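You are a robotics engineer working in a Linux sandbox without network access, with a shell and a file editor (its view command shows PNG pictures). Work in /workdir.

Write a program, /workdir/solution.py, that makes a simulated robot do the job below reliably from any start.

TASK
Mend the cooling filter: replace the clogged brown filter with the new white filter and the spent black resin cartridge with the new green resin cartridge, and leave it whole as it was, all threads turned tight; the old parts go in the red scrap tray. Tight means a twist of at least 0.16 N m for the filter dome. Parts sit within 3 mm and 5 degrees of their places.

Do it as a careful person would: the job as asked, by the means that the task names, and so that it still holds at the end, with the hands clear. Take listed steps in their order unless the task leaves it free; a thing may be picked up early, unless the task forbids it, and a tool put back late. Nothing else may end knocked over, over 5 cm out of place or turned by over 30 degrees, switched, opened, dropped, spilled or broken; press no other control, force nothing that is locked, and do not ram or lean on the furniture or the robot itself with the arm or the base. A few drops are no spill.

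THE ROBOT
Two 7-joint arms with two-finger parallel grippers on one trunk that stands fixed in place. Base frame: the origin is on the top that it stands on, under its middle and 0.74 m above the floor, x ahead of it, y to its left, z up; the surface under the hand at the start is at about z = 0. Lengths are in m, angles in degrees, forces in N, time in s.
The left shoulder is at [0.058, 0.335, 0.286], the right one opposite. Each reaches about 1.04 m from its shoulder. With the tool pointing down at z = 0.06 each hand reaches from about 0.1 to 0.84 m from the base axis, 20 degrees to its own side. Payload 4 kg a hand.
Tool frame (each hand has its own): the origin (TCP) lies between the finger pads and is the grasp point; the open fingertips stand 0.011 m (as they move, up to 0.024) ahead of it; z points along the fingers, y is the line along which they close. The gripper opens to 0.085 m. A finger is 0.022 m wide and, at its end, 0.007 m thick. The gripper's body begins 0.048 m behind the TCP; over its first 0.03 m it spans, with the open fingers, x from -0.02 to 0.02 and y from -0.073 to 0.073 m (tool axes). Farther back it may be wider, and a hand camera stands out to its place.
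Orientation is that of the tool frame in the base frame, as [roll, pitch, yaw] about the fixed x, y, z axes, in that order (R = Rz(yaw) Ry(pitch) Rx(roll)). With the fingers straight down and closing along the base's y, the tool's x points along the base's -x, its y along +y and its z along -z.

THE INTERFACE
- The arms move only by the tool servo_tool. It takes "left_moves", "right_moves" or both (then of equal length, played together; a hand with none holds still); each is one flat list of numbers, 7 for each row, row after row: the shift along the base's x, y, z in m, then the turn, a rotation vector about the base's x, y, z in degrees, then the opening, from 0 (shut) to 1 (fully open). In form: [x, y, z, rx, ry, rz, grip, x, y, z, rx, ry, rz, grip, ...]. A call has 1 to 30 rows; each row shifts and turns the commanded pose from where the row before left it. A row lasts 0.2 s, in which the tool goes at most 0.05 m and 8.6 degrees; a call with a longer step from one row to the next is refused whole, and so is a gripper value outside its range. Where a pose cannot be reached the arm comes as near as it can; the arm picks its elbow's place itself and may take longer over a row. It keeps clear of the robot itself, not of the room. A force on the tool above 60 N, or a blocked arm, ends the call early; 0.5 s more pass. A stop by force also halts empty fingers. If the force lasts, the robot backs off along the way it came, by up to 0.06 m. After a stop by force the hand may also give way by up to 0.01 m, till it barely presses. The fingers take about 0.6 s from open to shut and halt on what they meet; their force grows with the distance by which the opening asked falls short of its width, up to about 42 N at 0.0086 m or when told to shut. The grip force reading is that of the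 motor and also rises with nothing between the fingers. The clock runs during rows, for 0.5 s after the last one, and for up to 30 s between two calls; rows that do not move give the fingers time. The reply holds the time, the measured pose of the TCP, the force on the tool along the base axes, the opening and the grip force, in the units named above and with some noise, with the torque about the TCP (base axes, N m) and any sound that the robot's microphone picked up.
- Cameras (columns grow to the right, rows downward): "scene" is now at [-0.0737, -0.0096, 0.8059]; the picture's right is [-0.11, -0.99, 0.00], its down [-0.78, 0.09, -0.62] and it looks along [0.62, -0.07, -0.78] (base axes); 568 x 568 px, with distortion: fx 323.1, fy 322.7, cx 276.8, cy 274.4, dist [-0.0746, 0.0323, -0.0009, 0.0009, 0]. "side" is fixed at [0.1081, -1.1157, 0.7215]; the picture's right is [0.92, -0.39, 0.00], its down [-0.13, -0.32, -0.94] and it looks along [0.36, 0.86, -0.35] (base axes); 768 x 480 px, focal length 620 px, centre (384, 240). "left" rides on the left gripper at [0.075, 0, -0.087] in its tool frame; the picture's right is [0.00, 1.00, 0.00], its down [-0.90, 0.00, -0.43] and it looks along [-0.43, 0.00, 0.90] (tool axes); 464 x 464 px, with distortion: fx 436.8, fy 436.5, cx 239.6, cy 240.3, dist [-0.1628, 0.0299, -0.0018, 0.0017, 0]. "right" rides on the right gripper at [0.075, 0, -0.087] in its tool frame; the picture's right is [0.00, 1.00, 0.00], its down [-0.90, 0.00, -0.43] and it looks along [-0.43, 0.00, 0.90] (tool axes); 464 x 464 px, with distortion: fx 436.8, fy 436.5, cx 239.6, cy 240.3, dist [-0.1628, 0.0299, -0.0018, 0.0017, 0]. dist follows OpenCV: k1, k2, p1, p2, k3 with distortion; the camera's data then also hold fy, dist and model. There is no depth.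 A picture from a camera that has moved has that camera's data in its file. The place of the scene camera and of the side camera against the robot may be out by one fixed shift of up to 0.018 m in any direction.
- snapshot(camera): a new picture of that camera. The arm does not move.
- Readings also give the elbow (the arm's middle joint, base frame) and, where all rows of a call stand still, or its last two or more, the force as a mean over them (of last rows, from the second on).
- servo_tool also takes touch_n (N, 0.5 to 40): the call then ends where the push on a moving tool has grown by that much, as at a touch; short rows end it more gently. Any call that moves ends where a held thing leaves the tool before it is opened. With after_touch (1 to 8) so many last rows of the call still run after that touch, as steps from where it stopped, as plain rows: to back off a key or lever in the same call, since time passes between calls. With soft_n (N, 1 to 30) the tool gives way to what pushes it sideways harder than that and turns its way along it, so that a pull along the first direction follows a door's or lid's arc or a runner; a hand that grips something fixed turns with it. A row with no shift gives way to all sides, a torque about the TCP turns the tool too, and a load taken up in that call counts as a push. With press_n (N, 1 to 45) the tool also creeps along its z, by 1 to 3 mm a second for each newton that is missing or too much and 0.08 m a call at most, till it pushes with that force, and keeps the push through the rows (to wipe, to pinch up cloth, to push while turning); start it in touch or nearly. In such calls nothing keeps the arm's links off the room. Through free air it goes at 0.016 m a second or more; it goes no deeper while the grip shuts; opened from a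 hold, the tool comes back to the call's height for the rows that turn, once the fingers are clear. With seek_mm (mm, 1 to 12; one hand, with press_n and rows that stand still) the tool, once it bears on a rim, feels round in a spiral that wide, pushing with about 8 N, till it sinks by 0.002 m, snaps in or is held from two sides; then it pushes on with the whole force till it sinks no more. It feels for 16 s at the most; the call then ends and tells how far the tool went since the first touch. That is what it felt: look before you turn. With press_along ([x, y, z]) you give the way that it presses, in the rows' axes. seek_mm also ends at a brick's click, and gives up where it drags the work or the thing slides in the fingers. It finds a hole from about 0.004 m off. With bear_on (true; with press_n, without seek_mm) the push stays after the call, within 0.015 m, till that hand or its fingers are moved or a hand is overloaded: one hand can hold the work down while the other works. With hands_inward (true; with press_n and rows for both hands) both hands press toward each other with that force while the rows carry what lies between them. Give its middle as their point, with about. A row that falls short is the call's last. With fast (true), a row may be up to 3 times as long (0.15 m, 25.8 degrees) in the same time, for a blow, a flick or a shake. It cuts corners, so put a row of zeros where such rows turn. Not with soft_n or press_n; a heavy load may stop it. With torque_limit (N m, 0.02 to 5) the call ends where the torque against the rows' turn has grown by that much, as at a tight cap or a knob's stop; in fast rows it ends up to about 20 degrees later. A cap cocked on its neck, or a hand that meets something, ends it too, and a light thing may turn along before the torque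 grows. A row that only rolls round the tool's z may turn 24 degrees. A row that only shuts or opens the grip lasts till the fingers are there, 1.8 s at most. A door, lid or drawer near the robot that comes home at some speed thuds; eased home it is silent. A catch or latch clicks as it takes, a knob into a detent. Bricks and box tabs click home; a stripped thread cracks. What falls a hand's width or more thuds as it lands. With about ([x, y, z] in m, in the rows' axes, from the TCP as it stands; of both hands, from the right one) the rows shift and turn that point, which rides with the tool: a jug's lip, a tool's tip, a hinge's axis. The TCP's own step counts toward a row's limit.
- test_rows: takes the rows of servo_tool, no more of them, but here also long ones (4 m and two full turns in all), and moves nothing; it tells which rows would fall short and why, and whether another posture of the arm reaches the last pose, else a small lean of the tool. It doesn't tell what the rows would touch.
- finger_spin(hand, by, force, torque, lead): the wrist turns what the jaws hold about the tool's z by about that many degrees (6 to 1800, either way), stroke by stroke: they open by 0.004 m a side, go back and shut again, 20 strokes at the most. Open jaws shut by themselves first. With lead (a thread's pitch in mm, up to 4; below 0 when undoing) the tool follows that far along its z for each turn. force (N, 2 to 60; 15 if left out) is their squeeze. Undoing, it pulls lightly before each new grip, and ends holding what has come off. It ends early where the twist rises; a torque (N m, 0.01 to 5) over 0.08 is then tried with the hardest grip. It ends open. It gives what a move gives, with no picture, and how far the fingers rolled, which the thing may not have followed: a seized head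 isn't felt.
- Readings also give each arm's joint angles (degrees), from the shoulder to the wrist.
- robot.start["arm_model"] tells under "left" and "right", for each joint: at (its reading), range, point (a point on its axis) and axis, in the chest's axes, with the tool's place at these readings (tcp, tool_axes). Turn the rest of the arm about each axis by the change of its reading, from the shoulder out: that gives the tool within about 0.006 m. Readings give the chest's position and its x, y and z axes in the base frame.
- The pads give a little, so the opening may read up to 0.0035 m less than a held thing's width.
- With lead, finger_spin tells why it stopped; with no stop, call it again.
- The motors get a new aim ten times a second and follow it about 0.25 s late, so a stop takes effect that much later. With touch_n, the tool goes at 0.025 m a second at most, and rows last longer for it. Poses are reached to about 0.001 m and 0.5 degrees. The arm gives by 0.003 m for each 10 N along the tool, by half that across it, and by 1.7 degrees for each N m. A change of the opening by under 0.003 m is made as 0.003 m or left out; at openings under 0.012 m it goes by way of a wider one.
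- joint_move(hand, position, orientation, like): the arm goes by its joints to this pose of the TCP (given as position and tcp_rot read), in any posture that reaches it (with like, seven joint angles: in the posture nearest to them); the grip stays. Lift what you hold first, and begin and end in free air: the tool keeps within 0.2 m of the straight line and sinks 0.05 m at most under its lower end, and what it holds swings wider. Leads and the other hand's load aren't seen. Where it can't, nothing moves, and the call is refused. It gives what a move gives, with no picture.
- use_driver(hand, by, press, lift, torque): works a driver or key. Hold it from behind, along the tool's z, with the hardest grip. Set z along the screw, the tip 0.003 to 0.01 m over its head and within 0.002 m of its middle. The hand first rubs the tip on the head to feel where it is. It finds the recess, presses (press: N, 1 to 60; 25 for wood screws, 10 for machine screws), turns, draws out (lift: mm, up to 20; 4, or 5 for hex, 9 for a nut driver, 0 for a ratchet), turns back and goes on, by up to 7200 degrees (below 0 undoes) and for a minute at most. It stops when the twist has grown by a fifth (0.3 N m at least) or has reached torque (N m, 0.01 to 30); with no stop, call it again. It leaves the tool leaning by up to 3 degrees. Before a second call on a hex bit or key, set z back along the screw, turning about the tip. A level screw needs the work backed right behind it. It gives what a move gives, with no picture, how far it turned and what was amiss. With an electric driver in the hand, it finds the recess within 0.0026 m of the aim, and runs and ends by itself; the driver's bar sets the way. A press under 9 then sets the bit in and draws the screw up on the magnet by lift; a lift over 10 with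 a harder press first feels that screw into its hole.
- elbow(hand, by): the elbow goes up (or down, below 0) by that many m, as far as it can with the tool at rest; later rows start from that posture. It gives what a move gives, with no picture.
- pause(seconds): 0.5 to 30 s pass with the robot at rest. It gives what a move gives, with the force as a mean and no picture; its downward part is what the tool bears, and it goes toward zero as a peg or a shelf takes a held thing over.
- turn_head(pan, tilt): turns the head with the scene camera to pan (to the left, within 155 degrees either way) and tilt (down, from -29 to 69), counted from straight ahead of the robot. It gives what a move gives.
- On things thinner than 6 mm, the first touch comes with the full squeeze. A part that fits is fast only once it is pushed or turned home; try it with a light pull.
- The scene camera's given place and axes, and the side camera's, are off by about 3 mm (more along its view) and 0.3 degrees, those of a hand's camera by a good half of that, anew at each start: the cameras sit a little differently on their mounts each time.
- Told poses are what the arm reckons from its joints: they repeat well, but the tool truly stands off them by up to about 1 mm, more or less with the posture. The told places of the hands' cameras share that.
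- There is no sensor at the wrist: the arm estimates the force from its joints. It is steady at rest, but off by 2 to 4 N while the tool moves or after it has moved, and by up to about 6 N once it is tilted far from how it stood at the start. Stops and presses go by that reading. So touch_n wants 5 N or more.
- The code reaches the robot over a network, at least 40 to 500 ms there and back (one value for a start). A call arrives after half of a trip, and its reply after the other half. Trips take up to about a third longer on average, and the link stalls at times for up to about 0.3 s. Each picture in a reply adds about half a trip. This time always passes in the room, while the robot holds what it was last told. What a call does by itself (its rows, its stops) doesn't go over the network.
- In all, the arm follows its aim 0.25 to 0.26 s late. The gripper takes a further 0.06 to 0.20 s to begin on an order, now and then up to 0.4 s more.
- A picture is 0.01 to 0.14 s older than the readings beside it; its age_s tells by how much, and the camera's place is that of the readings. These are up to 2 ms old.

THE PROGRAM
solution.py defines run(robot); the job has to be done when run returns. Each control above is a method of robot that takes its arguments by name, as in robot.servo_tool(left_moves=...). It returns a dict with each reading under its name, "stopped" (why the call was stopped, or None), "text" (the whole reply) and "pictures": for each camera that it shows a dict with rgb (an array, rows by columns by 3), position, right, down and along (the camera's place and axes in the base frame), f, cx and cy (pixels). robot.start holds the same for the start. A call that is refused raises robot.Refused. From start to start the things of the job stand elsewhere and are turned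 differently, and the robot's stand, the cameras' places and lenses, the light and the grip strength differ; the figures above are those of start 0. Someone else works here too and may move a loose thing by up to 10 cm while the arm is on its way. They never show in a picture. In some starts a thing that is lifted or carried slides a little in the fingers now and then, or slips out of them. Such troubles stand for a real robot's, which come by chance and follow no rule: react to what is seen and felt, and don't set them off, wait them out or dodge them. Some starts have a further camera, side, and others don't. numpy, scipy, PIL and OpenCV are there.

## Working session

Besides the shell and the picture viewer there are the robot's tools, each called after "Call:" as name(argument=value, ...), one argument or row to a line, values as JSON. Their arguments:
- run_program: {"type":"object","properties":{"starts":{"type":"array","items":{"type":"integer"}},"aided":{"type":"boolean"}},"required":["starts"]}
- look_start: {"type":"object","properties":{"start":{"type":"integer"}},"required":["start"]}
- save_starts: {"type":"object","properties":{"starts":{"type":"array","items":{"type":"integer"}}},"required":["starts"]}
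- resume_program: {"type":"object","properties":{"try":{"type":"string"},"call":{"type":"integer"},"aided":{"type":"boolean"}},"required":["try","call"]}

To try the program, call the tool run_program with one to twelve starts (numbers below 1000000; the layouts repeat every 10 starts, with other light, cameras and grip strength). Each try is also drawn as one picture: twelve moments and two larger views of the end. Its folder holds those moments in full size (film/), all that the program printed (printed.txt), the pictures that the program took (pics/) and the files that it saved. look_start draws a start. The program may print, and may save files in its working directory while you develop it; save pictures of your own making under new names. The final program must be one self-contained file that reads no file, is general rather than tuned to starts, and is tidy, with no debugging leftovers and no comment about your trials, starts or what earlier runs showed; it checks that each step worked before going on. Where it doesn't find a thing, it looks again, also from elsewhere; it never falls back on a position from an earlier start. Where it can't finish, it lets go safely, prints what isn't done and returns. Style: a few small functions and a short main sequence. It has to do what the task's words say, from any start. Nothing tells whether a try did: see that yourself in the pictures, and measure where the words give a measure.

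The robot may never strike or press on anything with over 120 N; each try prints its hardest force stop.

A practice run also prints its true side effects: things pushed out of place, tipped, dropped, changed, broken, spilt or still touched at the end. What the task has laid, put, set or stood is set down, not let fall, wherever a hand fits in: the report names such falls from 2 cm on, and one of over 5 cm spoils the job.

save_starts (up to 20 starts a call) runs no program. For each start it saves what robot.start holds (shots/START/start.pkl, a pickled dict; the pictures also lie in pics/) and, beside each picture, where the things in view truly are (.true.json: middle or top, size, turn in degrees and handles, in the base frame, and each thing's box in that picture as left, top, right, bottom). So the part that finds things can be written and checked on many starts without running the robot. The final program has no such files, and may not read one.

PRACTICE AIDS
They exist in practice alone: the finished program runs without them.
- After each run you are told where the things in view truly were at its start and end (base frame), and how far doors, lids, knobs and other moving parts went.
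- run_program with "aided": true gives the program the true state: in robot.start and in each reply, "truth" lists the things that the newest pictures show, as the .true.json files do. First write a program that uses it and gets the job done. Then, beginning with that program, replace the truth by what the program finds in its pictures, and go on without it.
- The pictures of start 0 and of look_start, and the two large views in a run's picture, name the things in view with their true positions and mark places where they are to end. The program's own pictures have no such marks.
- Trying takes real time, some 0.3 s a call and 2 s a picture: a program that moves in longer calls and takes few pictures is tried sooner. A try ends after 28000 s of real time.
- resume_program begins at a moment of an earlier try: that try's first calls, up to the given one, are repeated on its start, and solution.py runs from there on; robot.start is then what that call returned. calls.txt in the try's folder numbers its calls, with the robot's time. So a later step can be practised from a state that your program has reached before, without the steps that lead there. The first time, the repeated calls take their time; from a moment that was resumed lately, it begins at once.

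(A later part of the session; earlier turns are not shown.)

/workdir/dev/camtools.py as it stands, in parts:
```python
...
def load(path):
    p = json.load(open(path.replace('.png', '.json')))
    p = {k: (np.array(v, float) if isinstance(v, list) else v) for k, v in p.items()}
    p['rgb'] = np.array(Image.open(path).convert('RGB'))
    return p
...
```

```bash
cd /workdir; cat > dev/aided1.py <<'EOF'
import json
import numpy as np
from scipy.spatial.transform import Rotation as Rot
np.set_printoptions(precision=4, suppress=True, linewidth=200)
UP = np.array([0.0, 0.0, 1.0])
DOWN = Rot.from_euler("y", 180, degrees=True)
LOG = []

def heading(deg): return np.array([np.cos(np.radians(deg)), np.sin(np.radians(deg)), 0.0])
def at(p, z): return np.array([p[0], p[1], z])
def wrap(a, period=360): return (a + period / 2) % period - period / 2
def attitude(yaw, lean=0.0): return Rot.from_euler("ZY", [yaw, lean], degrees=True) * DOWN

class Hand:
    def __init__(s, robot, name):
        s.robot, s.name, s.side = robot, name, 1 if name == "left" else -1
        s.grip = 0.085
        s.read(robot.start); s.anchor()
    def read(s, r):
        n = s.name; s.reply = r
        s.pos = np.array(r[n + "_position"], float)
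        s.rot = Rot.from_euler("xyz", r[n + "_tcp_rot"], degrees=True)
        s.opening = r[n + "_opening"]; s.force = np.array(r[n + "_ft_force"], float)
        s.joints = r[n + "_joint angles"]
        x = [l for l in r["text"].split("\n") if not l.startswith(("left", "right", "chest", "head", "time", "truth"))]
        if x: print("   !", n, r["time"], [l[:140] for l in x])
        return r
    def anchor(s):
        s.aim, s.aim_rot = s.pos.copy(), s.rot
        y = s.rot.as_matrix()[:, 1]
        rough = s.side * (150 - s.joints[6])
        s.yaw = rough + wrap(np.degrees(np.arctan2(-y[0], y[1])) - rough)
        s.lean = 0.0
    def show(s, tag=""):
        r = s.reply
        print(f"{r['time']:6.1f}", s.name[0], tag, s.pos, r[s.name + "_tcp_rot"], "o", s.opening, "F", s.force, "Tz", r[s.name + "_wrist_torque"][2], "q", np.round(s.joints).astype(int))
    def play(s, rows, **k):
        for i in range(0, len(rows), 30):
            flat = [float(v) for row in rows[i:i + 30] for v in (*row, s.grip / 0.085)]
            r = s.read(s.robot.servo_tool(**{s.name + "_moves": flat}, **k))
            if r["stopped"]:
                lean = s.lean; s.anchor(); s.lean = lean
                return False
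        return True
    def go(s, pos=None, yaw=None, lean=None, grip=None, step=0.04, rest=0, **k):
        pos = s.aim if pos is None else np.array(pos, float)
        yaw = s.yaw if yaw is None else yaw
        lean = s.lean if lean is None else lean
        if grip is not None: s.grip = grip
        n = int(max(1, np.ceil(np.linalg.norm(pos - s.aim) / step), np.ceil(np.hypot(yaw - s.yaw, lean - s.lean) / 7)))
        rows, last = [], s.aim_rot
        for f in np.arange(1, n + 1) / n:
            rot = attitude(s.yaw + f * (yaw - s.yaw), s.lean + f * (lean - s.lean))
            rows.append([*((pos - s.aim) / n), *(rot * last.inv()).as_rotvec(degrees=True)]); last = rot
        s.aim, s.aim_rot, s.yaw, s.lean = pos.copy(), last, yaw, lean
        return s.play(rows + [[0] * 6] * rest, **k)
    def settle(s, pos):
        s.go(pos, rest=1, step=0.02)
        for _ in range(2):
            e = pos - s.pos
            if np.linalg.norm(e[:2]) < 0.0004: break
            s.go(s.aim + at(e, 0), rest=1)
    def look(s, tag):
        r = s.read(s.robot.snapshot(camera=s.name))
        LOG.append(dict(tag=tag, hand=s.name, pos=s.pos.tolist(), rot=r[s.name + "_tcp_rot"], opening=s.opening, time=r["time"], cam=r["pictures"][s.name]["position"].tolist(), truth=r["truth"]))
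        json.dump(LOG, open("log.json", "w"))
        return r["truth"]
    def home(s):
        if s.aim[2] < 0.25: s.go(at(s.aim, 0.27))
        s.go([0.42, s.side * 0.38, 0.32], 0, 0)

def pick(truth, name, near):
    c = [t for t in truth if name in t["name"] and "centre" in t]
    return min(c, key=lambda t: np.linalg.norm(np.array(t["centre"][:2]) - near[:2])) if c else None

def held(h, name, tag):
    t = pick(h.look(tag), name, h.pos)
    if t is None: print("   held", name, tag, "NOT SEEN", h.opening); return None
    print("   held", name, tag, f"t={h.reply['time']}", "offset", h.rot.inv().apply(np.array(t["centre"]) - h.pos).round(4), "tilt", t["tilt"], "dyaw", round(wrap(t["yaw"] - h.yaw)), "open", h.opening, "centre", t["centre"])
    if h.opening < 0.015: raise RuntimeError("lost " + name)
    return np.array(t["centre"])

def reach(h, name, guess, top, dz, yaw, opening, tag):
    p = np.array(guess, float)
    if h.aim[2] < 0.24: h.go(at(h.aim, 0.24))
    for attempt in range(4):
        h.go(at(p, max(0.24, top + 0.09)), yaw, grip=opening)
        for k, height in enumerate((0.09, 0.04, dz)):
            if k < 2: h.settle(at(p, top + height))
            elif not h.go(at(h.aim, top + dz), step=0.01, touch_n=8, rest=1): h.show("BUMP"); break
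            t = pick(h.look(f"{tag}_reach{k}"), name, p)
            if t is None: print("   not seen", name); t = pick(h.robot.snapshot(camera="scene")["truth"], name, p)
            q = np.array(t["centre"]); moved = np.linalg.norm((q - p)[:2]); p = q
            if moved > 0.005: print("   MOVED", name, "stage", k, "by", round(moved, 3), t["centre"], t["yaw"], t["tilt"]); break
        else:
            return p
        h.go(at(h.aim, max(0.24, top + 0.09)))
    raise RuntimeError("cannot reach " + name)

def close(h): h.go(grip=0.0, rest=2)

def set_down(h, name, spot, z, yaw, opening, tag):
    h.go(at(spot, h.aim[2]), yaw); held(h, name, tag + "_carried")
    h.go(at(spot, z + 0.015), rest=1); held(h, name, tag + "_low")
    h.go(at(spot, z - 0.015), step=0.004, touch_n=6); h.show("down " + name)
    h.go(grip=opening, rest=2); h.go(at(h.aim, z + 0.09))
    t = pick(h.look(tag + "_left"), name, spot); print("   stands", t and (t["centre"], t["tilt"]))

def insert(h, name, socket_of, z, yaw, tag, carry):
    s = socket_of()
    h.go(at(h.aim, carry)); held(h, name, tag + "_lifted")
    h.go(at(s, carry) + 0.04 * heading(yaw), yaw, rest=1); held(h, name, tag + "_beside")
    s = socket_of(h)
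    h.settle(at(s, carry)); c = held(h, name, tag + "_over")
    off = at(c - h.pos, 0); off = off if np.linalg.norm(off) > 0.0015 else 0 * off
    h.settle(at(s - off, z + 0.03)) if name != "dome" else h.go(at(s - off, z + 0.02), step=0.01, touch_n=6)
    held(h, name, tag + "_near")
    h.go(at(h.aim, z - 0.006), step=0.003, touch_n=7); h.show("seated " + name); held(h, name, tag + "_seated")

def spin(h, **k):
    r = h.read(h.robot.finger_spin(hand=h.name, **k)); h.anchor(); h.show("spin"); return r["stopped"]

def run(robot):
    R, L = Hand(robot, "right"), Hand(robot, "left")
    try: job(robot, R, L)
    except RuntimeError as e:
        print("FAILED", e)
        for h in (R, L):
            if abs(h.pos[1]) < 0.37 or h.pos[2] < 0.3:
                robot.pause(seconds=2); h.go(at(h.aim, 0.3)); print([(t["name"], t.get("centre"), t.get("tilt")) for t in h.look("failed")])

def job(robot, R, L):
    T = []
    L.go([0.38, 0.30, 0.35], 0); T += L.look("survey")
    R.go([0.38, -0.30, 0.35], 0); T += R.look("survey")
    L.go([0.40, 0.02, 0.35], 0); T += L.look("survey")
    z = np.zeros(3); g = lambda n: np.array(pick(T, n, z)["centre"])
    block = {}
    def update(truth):
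        b = pick(truth, "cooling filter block", z)
        if b:
            block["yaw"] = b["yaw"]; block["post"] = at(np.array(b["centre"]) + 0.008 * heading(b["yaw"] + 90), 0)
    update(T); post = block["post"]
    for h in (L, R):
        for yaw, hz in ((0, 0.31), (0, 0.23), (90, 0.23), (180, 0.23), (180, 0.31)):
            h.go(at(post, hz), block["yaw"] - 90 + h.side * yaw, rest=1); update(h.look("calib"))
        h.home()
    for attempt in range(3):
        post, byaw = block["post"], block["yaw"]
        az = np.clip(byaw, 70, 95); d = at(post + 0.06 * heading(byaw), 0.085)
        back = -attitude(az - 180, -70).apply([0, 0, 1])
        L.go(d + 0.10 * back + 0.10 * UP, az - 180, -70); L.go(d + 0.07 * back, rest=1); update(L.look("hold0")); L.show("hold0")
        if np.linalg.norm(block["post"] - post) < 0.004: break
        print("   MOVED block", block); L.go(d + 0.10 * back + 0.10 * UP)
    L.go(d + 0.005 * back, step=0.015, touch_n=8, rest=1); L.look("hold1"); close(L); L.show("holding")
    reach(R, "bar", post, 0.165, 0.001, byaw - 90, 0.043, "bar"); close(R); held(R, "bar", "bar_gripped")
    L.play([[0] * 6] * 5, press_n=20, press_along=[0, 0, -1], bear_on=True); L.show("press")
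    R.go(R.aim + 0.024 * UP, step=0.002, rest=1); R.show("pulled"); held(R, "bar", "bar_pulled")
    R.go(at(R.aim, 0.23)); held(R, "bar", "bar_lifted")
    L.go(grip=0.085, rest=2); L.anchor(); L.lean = -70; L.go(d + 0.10 * back); L.go(L.aim + 0.1 * UP); L.home(); L.show("home")
    barspot = np.array([0.335, -0.38, 0])
    set_down(R, "bar", barspot, 0.036, 0, 0.043, "barpark")
    for sign, h, old, new in ((-1, R, "brown", "white"), (1, L, "black", "green")):
        other = L if h is R else R
        def socket_of(hand=None):
            if hand: update(LOG[-1]["truth"])
            return block["post"] + sign * 0.06 * heading(block["yaw"])
        rel = lambda hand: block["yaw"] - 90 + hand.side * 45
        other.home()
        reach(h, "dome", socket_of(), 0.151, 0.005, rel(h) + h.side * 90, 0.062, "dome"); update(LOG[-1]["truth"])
        for _ in range(3):
            if spin(h, by=-1300, force=35, lead=-3): break
        h.grip = 0.0; held(h, "dome", "dome_off")
        h.go(at(h.aim, 0.265), step=0.02); held(h, "dome", "dome_lifted")
        spot = np.array([0.335, post[1] + sign * 0.14, 0])
        set_down(h, "dome", spot, 0.118, 0, 0.062, "domepark")
        if h is R: R.home()
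        reach(L, old, socket_of(), 0.123, -0.005, rel(L), 0.058, "old"); close(L); held(L, old, "old_gripped")
        L.go(at(L.aim, 0.15), step=0.01); held(L, old, "old_out"); L.go(at(L.aim, 0.25)); held(L, old, "old_lifted")
        tray = pick(T, "red scrap", z); L.go(at(tray["centre"], 0.25), 0); tray = pick(L.look("tray"), "red scrap", z) or tray
        set_down(L, old, np.array(tray["centre"]) - sign * 0.045 * heading(tray["yaw"]), 0.084, 45, 0.058, "scrap"); L.home()
        reach(R, new, g(new), 0.089, -0.005, pick(T, "spares", z)["yaw"] - 135, 0.058, "new"); close(R); held(R, new, "new_gripped")
        R.go(at(R.aim, 0.12), step=0.02); held(R, new, "new_up")
        insert(R, new, socket_of, 0.118, rel(R), "new", 0.25)
        R.go(grip=0.058, rest=2); R.go(at(R.aim, 0.21)); print("   in:", pick(R.look("new_left"), new, z)["centre"], socket_of())
        if h is L: R.home()
        reach(h, "dome", spot, 0.113, 0.005, 0, 0.062, "parked"); close(h); held(h, "dome", "parked_gripped")
        h.go(at(h.aim, 0.15), step=0.02); held(h, "dome", "parked_up")
        insert(h, "dome", socket_of, 0.165, rel(h), "domeon", 0.26)
        for _ in range(3):
            if spin(h, by=1300, force=35, lead=3, torque=0.45): break
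        h.grip = 0.062; h.go(at(h.aim, 0.24)); t = pick(h.look("dome_done"), "dome", socket_of()); print("   dome:", t["centre"], t["yaw"]); update(LOG[-1]["truth"])
    L.home()
    reach(R, "bar", barspot, 0.034, 0.001, 0, 0.043, "barback"); close(R); held(R, "bar", "barback_gripped")
    R.go(at(R.aim, 0.07), step=0.02); held(R, "bar", "barback_up"); R.go(at(R.aim, 0.24)); held(R, "bar", "barback_lifted")
    R.go(at(block["post"], 0.24) + 0.04 * heading(block["yaw"] - 90), block["yaw"] - 90, rest=1); held(R, "bar", "barback_beside"); update(LOG[-1]["truth"])
    R.settle(at(block["post"], 0.20)); held(R, "bar", "barback_over")
    R.go(at(R.aim, 0.16), step=0.003, touch_n=8); R.show("bar touch"); held(R, "bar", "barback_touch")
    for n in (10, 20, 30, 42):
        R.play([[0] * 6] * 6, press_n=n); R.show(f"press {n}")
        if "click" in R.reply["text"]: break
    held(R, "bar", "barback_pressed"); R.anchor(); R.go(R.aim + 0.004 * UP, rest=2); R.show("tug")
    R.go(grip=0.043, rest=2); R.go(at(R.aim, 0.26)); R.look("end"); R.home()
EOF
cp dev/aided1.py solution.py
```

```text
(no output)
```

Call:
run_program(
  starts=[1],
  aided=true,
)

```text
start 1: the program crashed; ended at 3 s after 2 calls; force stops 0; side effects: none; picture: runs/009_start1/film.png
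truly, at the start (base frame, m): cooling filter block middle [0.508, 0.051, 0.074], turned 65.0 degrees; new white filter middle [0.491, -0.268, 0.047], turned 110.0 degrees; new green resin cartridge middle [0.467, -0.2, 0.047], turned 110.0 degrees; filter dome middle [0.475, 0.0, 0.095], turned 65.0 degrees; filter dome middle [0.527, 0.108, 0.095], turned 65.0 degrees; yellow locking bar middle [0.501, 0.054, 0.148], turned 65.0 degrees; clogged brown filter middle [0.475, 0.0, 0.081], turned 65.0 degrees; spent black resin cartridge middle [0.527, 0.108, 0.081], turned 65.0 degrees; red scrap tray top [0.488, 0.308, 0.004], turned 80.0 degrees; red scrap tray middle [0.488, 0.308, 0.018], turned 80.0 degrees; spares tray middle [0.479, -0.234, 0.007], turned 110.0 degrees; cooling filter leaflet middle [0.178, -0.02, 0.133], turned 90.0 degrees
truly, at the end (base frame, m): cooling filter block middle [0.508, 0.051, 0.074], turned 65.0 degrees; new white filter middle [0.491, -0.268, 0.047], turned 110.0 degrees; new green resin cartridge middle [0.467, -0.2, 0.047], turned 110.0 degrees; filter dome middle [0.475, 0.0, 0.095], turned 65.0 degrees; filter dome middle [0.527, 0.108, 0.095], turned 65.0 degrees; yellow locking bar middle [0.501, 0.054, 0.148], turned 65.0 degrees; clogged brown filter middle [0.475, 0.0, 0.081], turned 65.0 degrees; spent black resin cartridge middle [0.527, 0.108, 0.081], turned 65.0 degrees; red scrap tray top [0.488, 0.308, 0.004], turned 80.0 degrees; red scrap tray middle [0.488, 0.308, 0.018], turned 80.0 degrees; spares tray middle [0.479, -0.234, 0.007], turned 110.0 degrees; cooling filter leaflet middle [0.178, -0.02, 0.133], turned 90.0 degrees
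Traceback (most recent call last):
  File "solution.py", line 125, in run
    try: job(robot, R, L)
         ~~~^^^^^^^^^^^^^
  File "solution.py", line 134, in job
    L.go([0.38, 0.30, 0.35], 0); T += L.look("survey")
                                      ~~~~~~^^^^^^^^^^
  File "solution.py", line 64, in look
    r = s.read(s.robot.snapshot(camera=s.name))
  File "solution.py", line 21, in read
    s.pos = np.array(r[n + "_position"], float)
                     ~^^^^^^^^^^^^^^^^^
KeyError: 'left_position'
```

```bash
cd /workdir; ls runs/009*; cat runs/009*/printed.txt | cut -c1-190
```

```text
calls.txt
film
film.png
pics
printed.txt
solution.py
Traceback (most recent call last):
  File "solution.py", line 125, in run
    try: job(robot, R, L)
         ~~~^^^^^^^^^^^^^
  File "solution.py", line 134, in job
    L.go([0.38, 0.30, 0.35], 0); T += L.look("survey")
                                      ~~~~~~^^^^^^^^^^
  File "solution.py", line 64, in look
    r = s.read(s.robot.snapshot(camera=s.name))
  File "solution.py", line 21, in read
    s.pos = np.array(r[n + "_position"], float)
                     ~^^^^^^^^^^^^^^^^^
KeyError: 'left_position'
```

```bash
cd /workdir; sed -i 's/r = s.read(s.robot.snapshot(camera=s.name))/r = s.robot.snapshot(camera=s.name)/; s/rot=r\[s.name + "_tcp_rot"\], opening=s.opening, time=r\["time"\]/rot=s.reply[s.name + "_tcp_rot"], opening=s.opening, time=s.reply["time"]/' dev/aided1.py; cp dev/aided1.py solution.py
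```

```text
(no output)
```

Call:
run_program(
  starts=[1],
  aided=true,
)

```text
start 1: the program crashed; ended at 88 s after 54 calls; force stops 0; side effects: cf guard is still touched; picture: runs/010_start1/film.png
truly, at the start (base frame, m): cooling filter block middle [0.508, 0.051, 0.074], turned 65.0 degrees; new white filter middle [0.491, -0.268, 0.047], turned 110.0 degrees; new green resin cartridge middle [0.467, -0.2, 0.047], turned 110.0 degrees; filter dome middle [0.475, 0.0, 0.095], turned 65.0 degrees; filter dome middle [0.527, 0.108, 0.095], turned 65.0 degrees; yellow locking bar middle [0.501, 0.054, 0.148], turned 65.0 degrees; clogged brown filter middle [0.475, 0.0, 0.081], turned 65.0 degrees; spent black resin cartridge middle [0.527, 0.108, 0.081], turned 65.0 degrees; red scrap tray top [0.488, 0.308, 0.004], turned 80.0 degrees; red scrap tray middle [0.488, 0.308, 0.018], turned 80.0 degrees; spares tray middle [0.479, -0.234, 0.007], turned 110.0 degrees; cooling filter leaflet middle [0.178, -0.02, 0.133], turned 90.0 degrees
truly, at the end (base frame, m): cooling filter block middle [0.506, 0.051, 0.137], turned 65.0 degrees; new white filter middle [0.491, -0.268, 0.047], turned 110.0 degrees; new green resin cartridge middle [0.467, -0.2, 0.047], turned 110.0 degrees; filter dome middle [0.474, 0.0, 0.158], turned 65.0 degrees; filter dome middle [0.525, 0.109, 0.158], turned 65.0 degrees; yellow locking bar middle [0.501, 0.054, 0.212], turned 65.0 degrees; clogged brown filter middle [0.474, 0.0, 0.144], turned 65.0 degrees; spent black resin cartridge middle [0.525, 0.109, 0.143], turned 65.0 degrees; red scrap tray top [0.488, 0.308, 0.004], turned 80.0 degrees; red scrap tray middle [0.488, 0.308,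 0.018], turned 80.0 degrees; cooling filter leaflet middle [0.178, -0.02, 0.133], turned 90.0 degrees; spares tray middle [0.479, -0.234, 0.007], turned 110.0 degrees
  53.4 l hold0 [0.497  0.2617 0.2127] [-179.3, 42.0, 114.9] o 0.0851 F [2. 1. 0.] Tz -0.17 q [ -32  110 -158  114   88  117  176]
  59.7 l holding [0.4766 0.204  0.1904] [-179.3, 41.7, 114.8] o 0.0 F [1.  2.7 0.2] Tz -0.24 q [ -39  104 -137  122   87   97  168]
   held bar bar_gripped t=77.1 offset [-0.0001 -0.      0.0172] tilt 0 dyaw 90 open 0.024 centre [0.501, 0.054, 0.148]
  79.2 l press [0.4763 0.2041 0.1635] [-179.3, 41.8, 114.9] o 0.0 F [1.1 1.  1. ] Tz -0.15 q [ -40  108 -135  123   90   96  170]
  83.5 r pulled [0.5004 0.0544 0.1894] [-179.7, -0.2, 155.1] o 0.024 F [  1.7  -0.3 -23.7] Tz -0.15 q [ 24  48 -39  64  28  77  96]
   held bar bar_pulled t=83.5 offset [-0.0008 -0.      0.0174] tilt 1 dyaw 90 open 0.024 centre [0.501, 0.054, 0.172]
   held bar bar_lifted t=85.0 offset [-0.0003 -0.0014  0.0209] tilt 2 dyaw 90 open 0.024 centre [0.501, 0.053, 0.211]
Traceback (most recent call last):
  File "solution.py", line 125, in run
    try: job(robot, R, L)
         ~~~^^^^^^^^^^^^^
  File "solution.py", line 160, in job
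    L.go(grip=0.085, rest=2); L.anchor(); L.lean = -70; L.go(d + 0.10 * back); L.go(L.aim + 0.1 * UP); L.home(); L.show("home")
                                                        ~~~~^^^^^^^^^^^^^^^^^
  File "solution.py", line 56, in go
    return s.play(rows + [[0] * 6] * rest, **k)
           ~~~~~~^^^^^^^^^^^^^^^^^^^^^^^^^^^^^^
  File "solution.py", line 40, in play
    r = s.read(s.robot.servo_tool(**{s.name + "_moves": flat}, **k))
               ~~~~~~~~~~~~~~~~~~^^^^^^^^^^^^^^^^^^^^^^^^^^^^^^^^^^
Refused: row 1 steps farther than a row can; nothing moved
```

```bash
cd /workdir; ls runs/010*; cat runs/010*/printed.txt | cut -c1-170
```

```text
calls.txt
film
film.png
log.json
pics
printed.txt
solution.py
  53.4 l hold0 [0.497  0.2617 0.2127] [-179.3, 42.0, 114.9] o 0.0851 F [2. 1. 0.] Tz -0.17 q [ -32  110 -158  114   88  117  176]
  59.7 l holding [0.4766 0.204  0.1904] [-179.3, 41.7, 114.8] o 0.0 F [1.  2.7 0.2] Tz -0.24 q [ -39  104 -137  122   87   97  168]
   held bar bar_gripped t=77.1 offset [-0.0001 -0.      0.0172] tilt 0 dyaw 90 open 0.024 centre [0.501, 0.054, 0.148]
  79.2 l press [0.4763 0.2041 0.1635] [-179.3, 41.8, 114.9] o 0.0 F [1.1 1.  1. ] Tz -0.15 q [ -40  108 -135  123   90   96  170]
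  83.5 r pulled [0.5004 0.0544 0.1894] [-179.7, -0.2, 155.1] o 0.024 F [  1.7  -0.3 -23.7] Tz -0.15 q [ 24  48 -39  64  28  77  96]
   held bar bar_pulled t=83.5 offset [-0.0008 -0.      0.0174] tilt 1 dyaw 90 open 0.024 centre [0.501, 0.054, 0.172]
   held bar bar_lifted t=85.0 offset [-0.0003 -0.0014  0.0209] tilt 2 dyaw 90 open 0.024 centre [0.501, 0.053, 0.211]
Traceback (most recent call last):
  File "solution.py", line 125, in run
    try: job(robot, R, L)
         ~~~^^^^^^^^^^^^^
  File "solution.py", line 160, in job
    L.go(grip=0.085, rest=2); L.anchor(); L.lean = -70; L.go(d + 0.10 * back); L.go(L.aim + 0.1 * UP); L.home(); L.show("home")
                                                        ~~~~^^^^^^^^^^^^^^^^^
  File "solution.py", line 56, in go
    return s.play(rows + [[0] * 6] * rest, **k)
           ~~~~~~^^^^^^^^^^^^^^^^^^^^^^^^^^^^^^
  File "solution.py", line 40, in play
    r = s.read(s.robot.servo_tool(**{s.name + "_moves": flat}, **k))
               ~~~~~~~~~~~~~~~~~~^^^^^^^^^^^^^^^^^^^^^^^^^^^^^^^^^^
Refused: row 1 steps farther than a row can; nothing moved
```

```bash
cd /workdir; python3 - <<'EOF'
s=open('dev/aided1.py').read()
s=s.replace("        s.lean = 0.0\n","        m = s.rot.as_matrix(); s.lean = np.degrees(np.arctan2(m[2, 0], -m[2, 2])); s.lean = 0.0 if abs(s.lean) < 4 else s.lean\n")
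s=s.replace("lean = s.lean; s.anchor(); s.lean = lean","s.anchor()")
s=s.replace("attitude(az - 180, -70)","attitude(az, 70)").replace("az - 180, -70)","az, 70)").replace(" L.lean = -70;","")
s=s.replace("        return s.play(rows + [[0] * 6] * rest, **k)\n","""        ok = s.play(rows + [[0] * 6] * rest, **k)
        if ok and (np.linalg.norm(s.pos - s.aim) > 0.004 or (s.rot * s.aim_rot.inv()).magnitude() > 0.04): s.show(f"SHORT of {s.aim} {yaw}")
        return ok
""")
open('dev/aided1.py','w').write(s)
EOF
cp dev/aided1.py solution.py
```

```text
(no output)
```

Call:
run_program(
  starts=[1],
  aided=true,
)

```text
start 1: the program ran to its end; ended at 645 s after 200 calls; force stops 0; side effects: none; picture: runs/011_start1/film.png
truly, at the start (base frame, m): cooling filter block middle [0.508, 0.051, 0.074], turned 65.0 degrees; new white filter middle [0.491, -0.268, 0.047], turned 110.0 degrees; new green resin cartridge middle [0.467, -0.2, 0.047], turned 110.0 degrees; filter dome middle [0.475, 0.0, 0.095], turned 65.0 degrees; filter dome middle [0.527, 0.108, 0.095], turned 65.0 degrees; yellow locking bar middle [0.501, 0.054, 0.148], turned 65.0 degrees; clogged brown filter middle [0.475, 0.0, 0.081], turned 65.0 degrees; spent black resin cartridge middle [0.527, 0.108, 0.081], turned 65.0 degrees; red scrap tray top [0.488, 0.308, 0.004], turned 80.0 degrees; red scrap tray middle [0.488, 0.308, 0.018], turned 80.0 degrees; spares tray middle [0.479, -0.234, 0.007], turned 110.0 degrees; cooling filter leaflet middle [0.178, -0.02, 0.133], turned 90.0 degrees
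truly, at the end (base frame, m): cooling filter block middle [0.499, 0.037, 0.074], turned 67.0 degrees; new white filter middle [0.468, -0.015, 0.081], turned 64.0 degrees; new green resin cartridge middle [0.467, -0.2, 0.047], turned 110.0 degrees; filter dome middle [0.468, -0.015, 0.095], turned 142.0 degrees; filter dome middle [0.514, 0.096, 0.104], turned 128.0 degrees; yellow locking bar middle [0.335, -0.381, 0.017], turned 90.0 degrees; clogged brown filter middle [0.496, 0.352, 0.047], turned 93.0 degrees; spent black resin cartridge middle [0.514, 0.096, 0.081], turned 68.0 degrees; red scrap tray top [0.488, 0.308, 0.004], turned 80.0 degrees; spares tray middle [0.479, -0.234, 0.007], turned 110.0 degrees; red scrap tray middle [0.488, 0.308, 0.018], turned 80.0 degrees; cooling filter leaflet middle [0.178, -0.02, 0.133], turned 90.0 degrees
0.0618] tilt 0 dyaw -152 open 0.0396 centre [0.487, -0.052, 0.199]
   held dome domeon_over t=377.0 offset [0.0009 0.0004 0.0623] tilt 0 dyaw -152 open 0.0396 centre [0.471, -0.016, 0.198]
   held dome domeon_near t=381.2 offset [ 0.0004 -0.0006  0.062 ] tilt 0 dyaw -152 open 0.0396 centre [0.471, -0.016, 0.123]
   ! right 384.3 ["stopped in row 9 (right hand): the force on the tool changed by as much as was asked; the commanded pose now lies on the row's line, as far "]
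 384.3 r seated dome [ 0.4707 -0.0172  0.1656] [179.6, 0.0, 113.1] o 0.0396 F [-0.9 -1.6  1.6] Tz 0.05 q [ 21  38 -27  84  18  62  61]
   held dome domeon_seated t=384.3 offset [ 0.0001 -0.0001  0.0616] tilt 0 dyaw -152 open 0.0396 centre [0.471, -0.017, 0.104]
   ! right 452.9 ['fingers rolled: 1000.0', 'strokes: 6']
 452.9 r spin [ 0.47   -0.0165  0.1571] [-179.8, 0.2, -167.4] o 0.0583 F [ 1.6 -0.4 -1.2] Tz -0.03 q [  67   44   53   86  -36   68 -176]
   ! right 477.8 ['fingers rolled: 71.0', 'strokes: 3', 'stopped: the twist at the wrist rose to the torque asked for']
 477.8 r spin [ 0.4678 -0.0171  0.1571] [179.9, -0.1, -75.2] o 0.0592 F [ 1.8 -0.4 -0.8] Tz -0.14 q [ 54  37  27  86 -18  61 -98]
   dome: [0.467, -0.014, 0.095] 140.0
   ! left 572.7 ['fingers rolled: -781.0', 'strokes: 6']
 572.7 l spin [0.517  0.0958 0.1642] [-179.0, -0.5, 170.6] o 0.0587 F [0.2 0.5 1.4] Tz -0.03 q [  53   41   46   86  -32   67 -171]
   ! left 638.4 ['fingers rolled: -378.0', 'strokes: 6', 'stopped: it turns too hard, or the strokes slip, at about 1.24 N m']
 638.4 l spin [0.5181 0.0968 0.1675] [179.0, -0.1, 13.0] o 0.0587 F [1.3 0.7 1.7] Tz 0.05 q [ 32  34   9  86  -7  60 -34]
   held dome dome_off t=638.4 offset [-0.0043 -0.0013  0.0635] tilt 0 dyaw -66 open 0.0587 centre [0.514, 0.096, 0.104]
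   held dome dome_lifted t=640.7 offset [-0.0037 -0.0001  0.1613] tilt 0 dyaw -65 open 0.0 centre [0.514, 0.096, 0.104]
FAILED lost dome
[('cooling filter block', [0.499, 0.037, 0.074], 0), ('new white filter', [0.468, -0.015, 0.081], 0), ('new green resin cartridge', [0.467, -0.2, 0.047], 0), ('filter dome', [0.468, -0.015, 0.095], 0), ('filter dome', [0.514, 0.096, 0.104], 0), ('yellow locking bar', [0.335, -0.381, 0.017], 0), ('clogged brown filter', [0.496, 0.352, 0.047], 0), ('spent black resin cartridge', [0.514, 0.096, 0.081], 0), ('red scrap tray', None, None), ('spares tray', [0.479, -0.234, 0.007], 0), ('red scrap tray', [0.488, 0.308, 0.018], 0), ('cooling filter leaflet', [0.178, -0.02, 0.133], 0)]
```

```bash
cd /workdir; cat runs/011*/printed.txt | cut -c1-170
```

```text
  53.9 l hold0 [0.5488 0.1713 0.1085] [-179.7, -70.2, -110.6] o 0.0851 F [-0.6  1.9 -0.4] Tz 0.12 q [-30  76 -41  69 -21  78 125]
  59.9 l holding [0.5294 0.1142 0.0863] [-179.3, -70.1, -110.6] o 0.0504 F [3.1 2.8 0.7] Tz 0.08 q [-27  76 -42  76 -23  68 126]
   held bar bar_gripped t=76.0 offset [-0.0004 -0.0001  0.0174] tilt 0 dyaw 90 open 0.024 centre [0.501, 0.054, 0.148]
  78.1 l press [0.5293 0.1142 0.0863] [-179.3, -70.1, -110.6] o 0.0504 F [-0.8  6.2 20.7] Tz 0.26 q [-27  76 -42  76 -23  68 126]
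   ! right 81.5 ['heard: pop']
  81.5 r pulled [0.5002 0.0539 0.1889] [179.9, -0.2, 154.9] o 0.024 F [ 1.4  0.6 -0.9] Tz -0.12 q [ 24  48 -39  64  28  76  96]
   held bar bar_pulled t=81.5 offset [-0.0012 -0.0005  0.0169] tilt 0 dyaw 90 open 0.024 centre [0.501, 0.053, 0.172]
   held bar bar_lifted t=83.1 offset [-0.0007  0.0004  0.0177] tilt 0 dyaw 90 open 0.024 centre [0.501, 0.054, 0.212]
  85.3 l SHORT of [0.5277 0.1132 0.0867] 70.0 [0.5278 0.1143 0.0751] [-179.3, -70.2, -110.6] o 0.0851 F [1.5 4.5 0.1] Tz -0.11 q [-27  78 -42  76 -22  68 127]
  94.5 l home [0.4203 0.3804 0.319 ] [179.9, 0.4, 179.8] o 0.0851 F [0.3 0.6 0.8] Tz 0.01 q [-56  16 -61  95  14  78 173]
   held bar barpark_carried t=97.9 offset [ 0.0001 -0.0004  0.018 ] tilt 0 dyaw 90 open 0.024 centre [0.335, -0.382, 0.211]
   held bar barpark_low t=100.3 offset [-0.0001 -0.0005  0.0168] tilt 0 dyaw 90 open 0.024 centre [0.335, -0.382, 0.033]
   ! right 102.7 ["stopped in row 6 (right hand): the force on the tool changed by as much as was asked; the commanded pose now lies on the row's line, as far "]
 102.7 r down bar [ 0.3346 -0.3811  0.0342] [179.9, -0.2, -179.9] o 0.024 F [ 1.4 -0.8  1. ] Tz -0.05 q [-39  37 -39 136  60  26 130]
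   stands ([0.335, -0.381, 0.017], 0)
   ! right 190.5 ['fingers rolled: -761.0', 'strokes: 6']
 190.5 r spin [0.4749 0.0002 0.1627] [-179.0, 0.2, -119.7] o 0.0587 F [ 0.9  1.  -0.7] Tz -0.19 q [  9  52 -61  81  46  74 167]
   ! right 257.5 ['fingers rolled: -378.0', 'strokes: 6', 'stopped: it turns too hard, or the strokes slip, at about 1.23 N m']
 257.5 r spin [ 0.476  -0.001   0.1661] [179.3, -0.1, 82.3] o 0.0596 F [ 0.8 -0.2 -0.4] Tz -0.04 q [ 27  38 -21  81  15  63  32]
   held dome dome_off t=257.5 offset [0.     0.0002 0.0621] tilt 0 dyaw -155 open 0.0596 centre [0.477, -0.001, 0.104]
   held dome dome_lifted t=260.2 offset [-0.0039  0.0002  0.0719] tilt 5 dyaw -153 open 0.0396 centre [0.476, -0.005, 0.193]
   held dome domepark_carried t=264.1 offset [-0.0039  0.      0.0716] tilt 5 dyaw -153 open 0.0396 centre [0.339, -0.085, 0.193]
   held dome domepark_low t=266.2 offset [-0.0038  0.0001  0.0717] tilt 5 dyaw -153 open 0.0396 centre [0.338, -0.085, 0.061]
   ! right 267.9 ["stopped in row 3 (right hand): the force on the tool changed by as much as was asked; the commanded pose now lies on the row's line, as far "]
 267.9 r down dome [ 0.335  -0.0851  0.1304] [-180.0, 0.0, 180.0] o 0.0396 F [-0.3 -0.5 -0.3] Tz -0.04 q [ 10  29 -43 115  27  46 111]
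   stands ([0.343, -0.085, 0.057], 0)
   MOVED brown stage 0 by 0.017 [0.47, -0.017, 0.081] 68.0 0
   held brown old_gripped t=293.1 offset [ 0.0001 -0.0003  0.0359] tilt 0 dyaw 48 open 0.0372 centre [0.47, -0.017, 0.081]
   held brown old_out t=295.1 offset [0.0002 0.0004 0.0369] tilt 0 dyaw 48 open 0.0372 centre [0.47, -0.016, 0.112]
   held brown old_lifted t=296.9 offset [-0.0007 -0.0004  0.0366] tilt 0 dyaw 48 open 0.0372 centre [0.47, -0.017, 0.213]
   held brown scrap_carried t=303.9 offset [ 0.     -0.0002  0.0368] tilt 0 dyaw 48 open 0.0372 centre [0.496, 0.353, 0.213]
   held brown scrap_low t=306.1 offset [ 0.     -0.0004  0.0362] tilt 0 dyaw 48 open 0.0372 centre [0.496, 0.352, 0.061]
   ! left 308.5 ["stopped in row 6 (left hand): the force on the tool changed by as much as was asked; the commanded pose now lies on the row's line, as far a"]
 308.5 l down brown [0.4955 0.3517 0.0829] [179.9, 0.3, -135.1] o 0.0372 F [ 1.1 -0.1  1.2] Tz -0.04 q [-26  40 -35 106  32  45 109]
   stands ([0.496, 0.352, 0.047], 0)
   held white new_gripped t=326.0 offset [-0.0007  0.      0.0372] tilt 0 dyaw 135 open 0.0372 centre [0.491, -0.268, 0.047]
   held white new_up t=327.6 offset [-0.0012  0.0003  0.038 ] tilt 0 dyaw 134 open 0.0372 centre [0.492, -0.268, 0.082]
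   held white new_lifted t=329.7 offset [-0.0011  0.      0.0373] tilt 0 dyaw 135 open 0.0372 centre [0.492, -0.268, 0.213]
   held white new_beside t=332.4 offset [-0.0012  0.      0.0373] tilt 1 dyaw 134 open 0.0372 centre [0.489, -0.039, 0.213]
   held white new_over t=336.5 offset [-0.001   0.0002  0.0377] tilt 0 dyaw 134 open 0.0372 centre [0.472, -0.018, 0.212]
   held white new_near t=340.3 offset [-0.0014  0.0002  0.0381] tilt 0 dyaw 134 open 0.0372 centre [0.472, -0.018, 0.11]
   ! right 344.1 ["stopped in row 13 (right hand): the force on the tool changed by as much as was asked; the commanded pose now lies on the row's line, as far"]
 344.1 r seated white [ 0.4708 -0.0162  0.1179] [-179.8, 0.0, 110.0] o 0.0372 F [-0.2 -1.3 -0.4] Tz 0.03 q [ 23  42 -24  87  18  56  58]
   held white new_seated t=344.1 offset [-0.0008  0.      0.0369] tilt 0 dyaw 134 open 0.0372 centre [0.471, -0.017, 0.081]
   in: [0.471, -0.017, 0.081] [ 0.4711 -0.0166  0.    ]
   MOVED dome stage 0 by 0.008 [0.343, -0.085, 0.057] -153.0 0
   held dome parked_gripped t=366.1 offset [ 0.0005 -0.0003  0.0614] tilt 0 dyaw -153 open 0.0396 centre [0.343, -0.085, 0.057]
   held dome parked_up t=367.6 offset [ 0.0014 -0.001   0.0623] tilt 0 dyaw -153 open 0.0396 centre [0.342, -0.086, 0.088]
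   held dome domeon_lifted t=369.4 offset [ 0.0005 -0.0006  0.0618] tilt 0 dyaw -153 open 0.0396 centre [0.343, -0.085, 0.199]
   held dome domeon_beside t=372.9 offset [ 0.0006 -0.0006  0.0618] tilt 0 dyaw -152 open 0.0396 centre [0.487, -0.052, 0.199]
   held dome domeon_over t=377.0 offset [0.0009 0.0004 0.0623] tilt 0 dyaw -152 open 0.0396 centre [0.471, -0.016, 0.198]
   held dome domeon_near t=381.2 offset [ 0.0004 -0.0006  0.062 ] tilt 0 dyaw -152 open 0.0396 centre [0.471, -0.016, 0.123]
   ! right 384.3 ["stopped in row 9 (right hand): the force on the tool changed by as much as was asked; the commanded pose now lies on the row's line, as far "]
 384.3 r seated dome [ 0.4707 -0.0172  0.1656] [179.6, 0.0, 113.1] o 0.0396 F [-0.9 -1.6  1.6] Tz 0.05 q [ 21  38 -27  84  18  62  61]
   held dome domeon_seated t=384.3 offset [ 0.0001 -0.0001  0.0616] tilt 0 dyaw -152 open 0.0396 centre [0.471, -0.017, 0.104]
   ! right 452.9 ['fingers rolled: 1000.0', 'strokes: 6']
 452.9 r spin [ 0.47   -0.0165  0.1571] [-179.8, 0.2, -167.4] o 0.0583 F [ 1.6 -0.4 -1.2] Tz -0.03 q [  67   44   53   86  -36   68 -176]
   ! right 477.8 ['fingers rolled: 71.0', 'strokes: 3', 'stopped: the twist at the wrist rose to the torque asked for']
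 477.8 r spin [ 0.4678 -0.0171  0.1571] [179.9, -0.1, -75.2] o 0.0592 F [ 1.8 -0.4 -0.8] Tz -0.14 q [ 54  37  27  86 -18  61 -98]
   dome: [0.467, -0.014, 0.095] 140.0
   ! left 572.7 ['fingers rolled: -781.0', 'strokes: 6']
 572.7 l spin [0.517  0.0958 0.1642] [-179.0, -0.5, 170.6] o 0.0587 F [0.2 0.5 1.4] Tz -0.03 q [  53   41   46   86  -32   67 -171]
   ! left 638.4 ['fingers rolled: -378.0', 'strokes: 6', 'stopped: it turns too hard, or the strokes slip, at about 1.24 N m']
 638.4 l spin [0.5181 0.0968 0.1675] [179.0, -0.1, 13.0] o 0.0587 F [1.3 0.7 1.7] Tz 0.05 q [ 32  34   9  86  -7  60 -34]
   held dome dome_off t=638.4 offset [-0.0043 -0.0013  0.0635] tilt 0 dyaw -66 open 0.0587 centre [0.514, 0.096, 0.104]
   held dome dome_lifted t=640.7 offset [-0.0037 -0.0001  0.1613] tilt 0 dyaw -65 open 0.0 centre [0.514, 0.096, 0.104]
FAILED lost dome
[('cooling filter block', [0.499, 0.037, 0.074], 0), ('new white filter', [0.468, -0.015, 0.081], 0), ('new green resin cartridge', [0.467, -0.2, 0.047], 0), ('filter dom
```

```bash
cd /workdir; python3 - <<'EOF'
import json
L=json.load(open('runs/011_start1/log.json'))
last=None
for e in L:
    b=[t for t in e['truth'] if t['name']=='cooling filter block']
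    if b:
        k=(b[0]['centre'],b[0]['yaw'])
        if k!=last: print(e['time'],e['tag'],k)
        last=k
    elif 255<e['time']<290: print(e['time'],e['tag'],'-')
print([ (e['time'],e['tag']) for e in L if 255<e['time']<290])
EOF
grep -n -B3 -A1 finger_spin runs/011_start1/calls.txt | head -20; tail -2 runs/011_start1/calls.txt;  grep -c snapshot runs/011_start1/calls.txt
```

```text
1.3 survey ([0.508, 0.051, 0.074], 65.0)
81.5 bar_pulled ([0.508, 0.05, 0.074], 65.0)
257.5 dome_off ([0.508, 0.051, 0.074], 67.0)
260.2 dome_lifted ([0.501, 0.036, 0.074], 68.0)
479.2 dome_done ([0.499, 0.037, 0.074], 65.0)
638.4 dome_off ([0.499, 0.037, 0.074], 67.0)
[(257.5, 'dome_off'), (260.2, 'dome_lifted'), (264.1, 'domepark_carried'), (266.2, 'domepark_low'), (270.8, 'domepark_left'), (281.8, 'old_reach0'), (285.5, 'old_reach0'), (287.6, 'old_reach1')]
72-72 117.0 s snapshot
73-73 119.5 s servo_tool
74-74 119.7 s snapshot
75:75 190.5 s finger_spin
76:76 257.5 s finger_spin
77-77 257.8 s snapshot
--
175-175 381.5 s snapshot
176-176 384.3 s servo_tool
177-177 384.6 s snapshot
178:178 452.9 s finger_spin
179:179 477.8 s finger_spin
180-180 479.2 s servo_tool
--
190-190 499.0 s snapshot
191-191 501.5 s servo_tool
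192-192 501.7 s snapshot
193:193 572.7 s finger_spin
194:194 638.4 s finger_spin
195-195 638.7 s snapshot
199 644.8 s servo_tool
200 645.0 s snapshot
72
```

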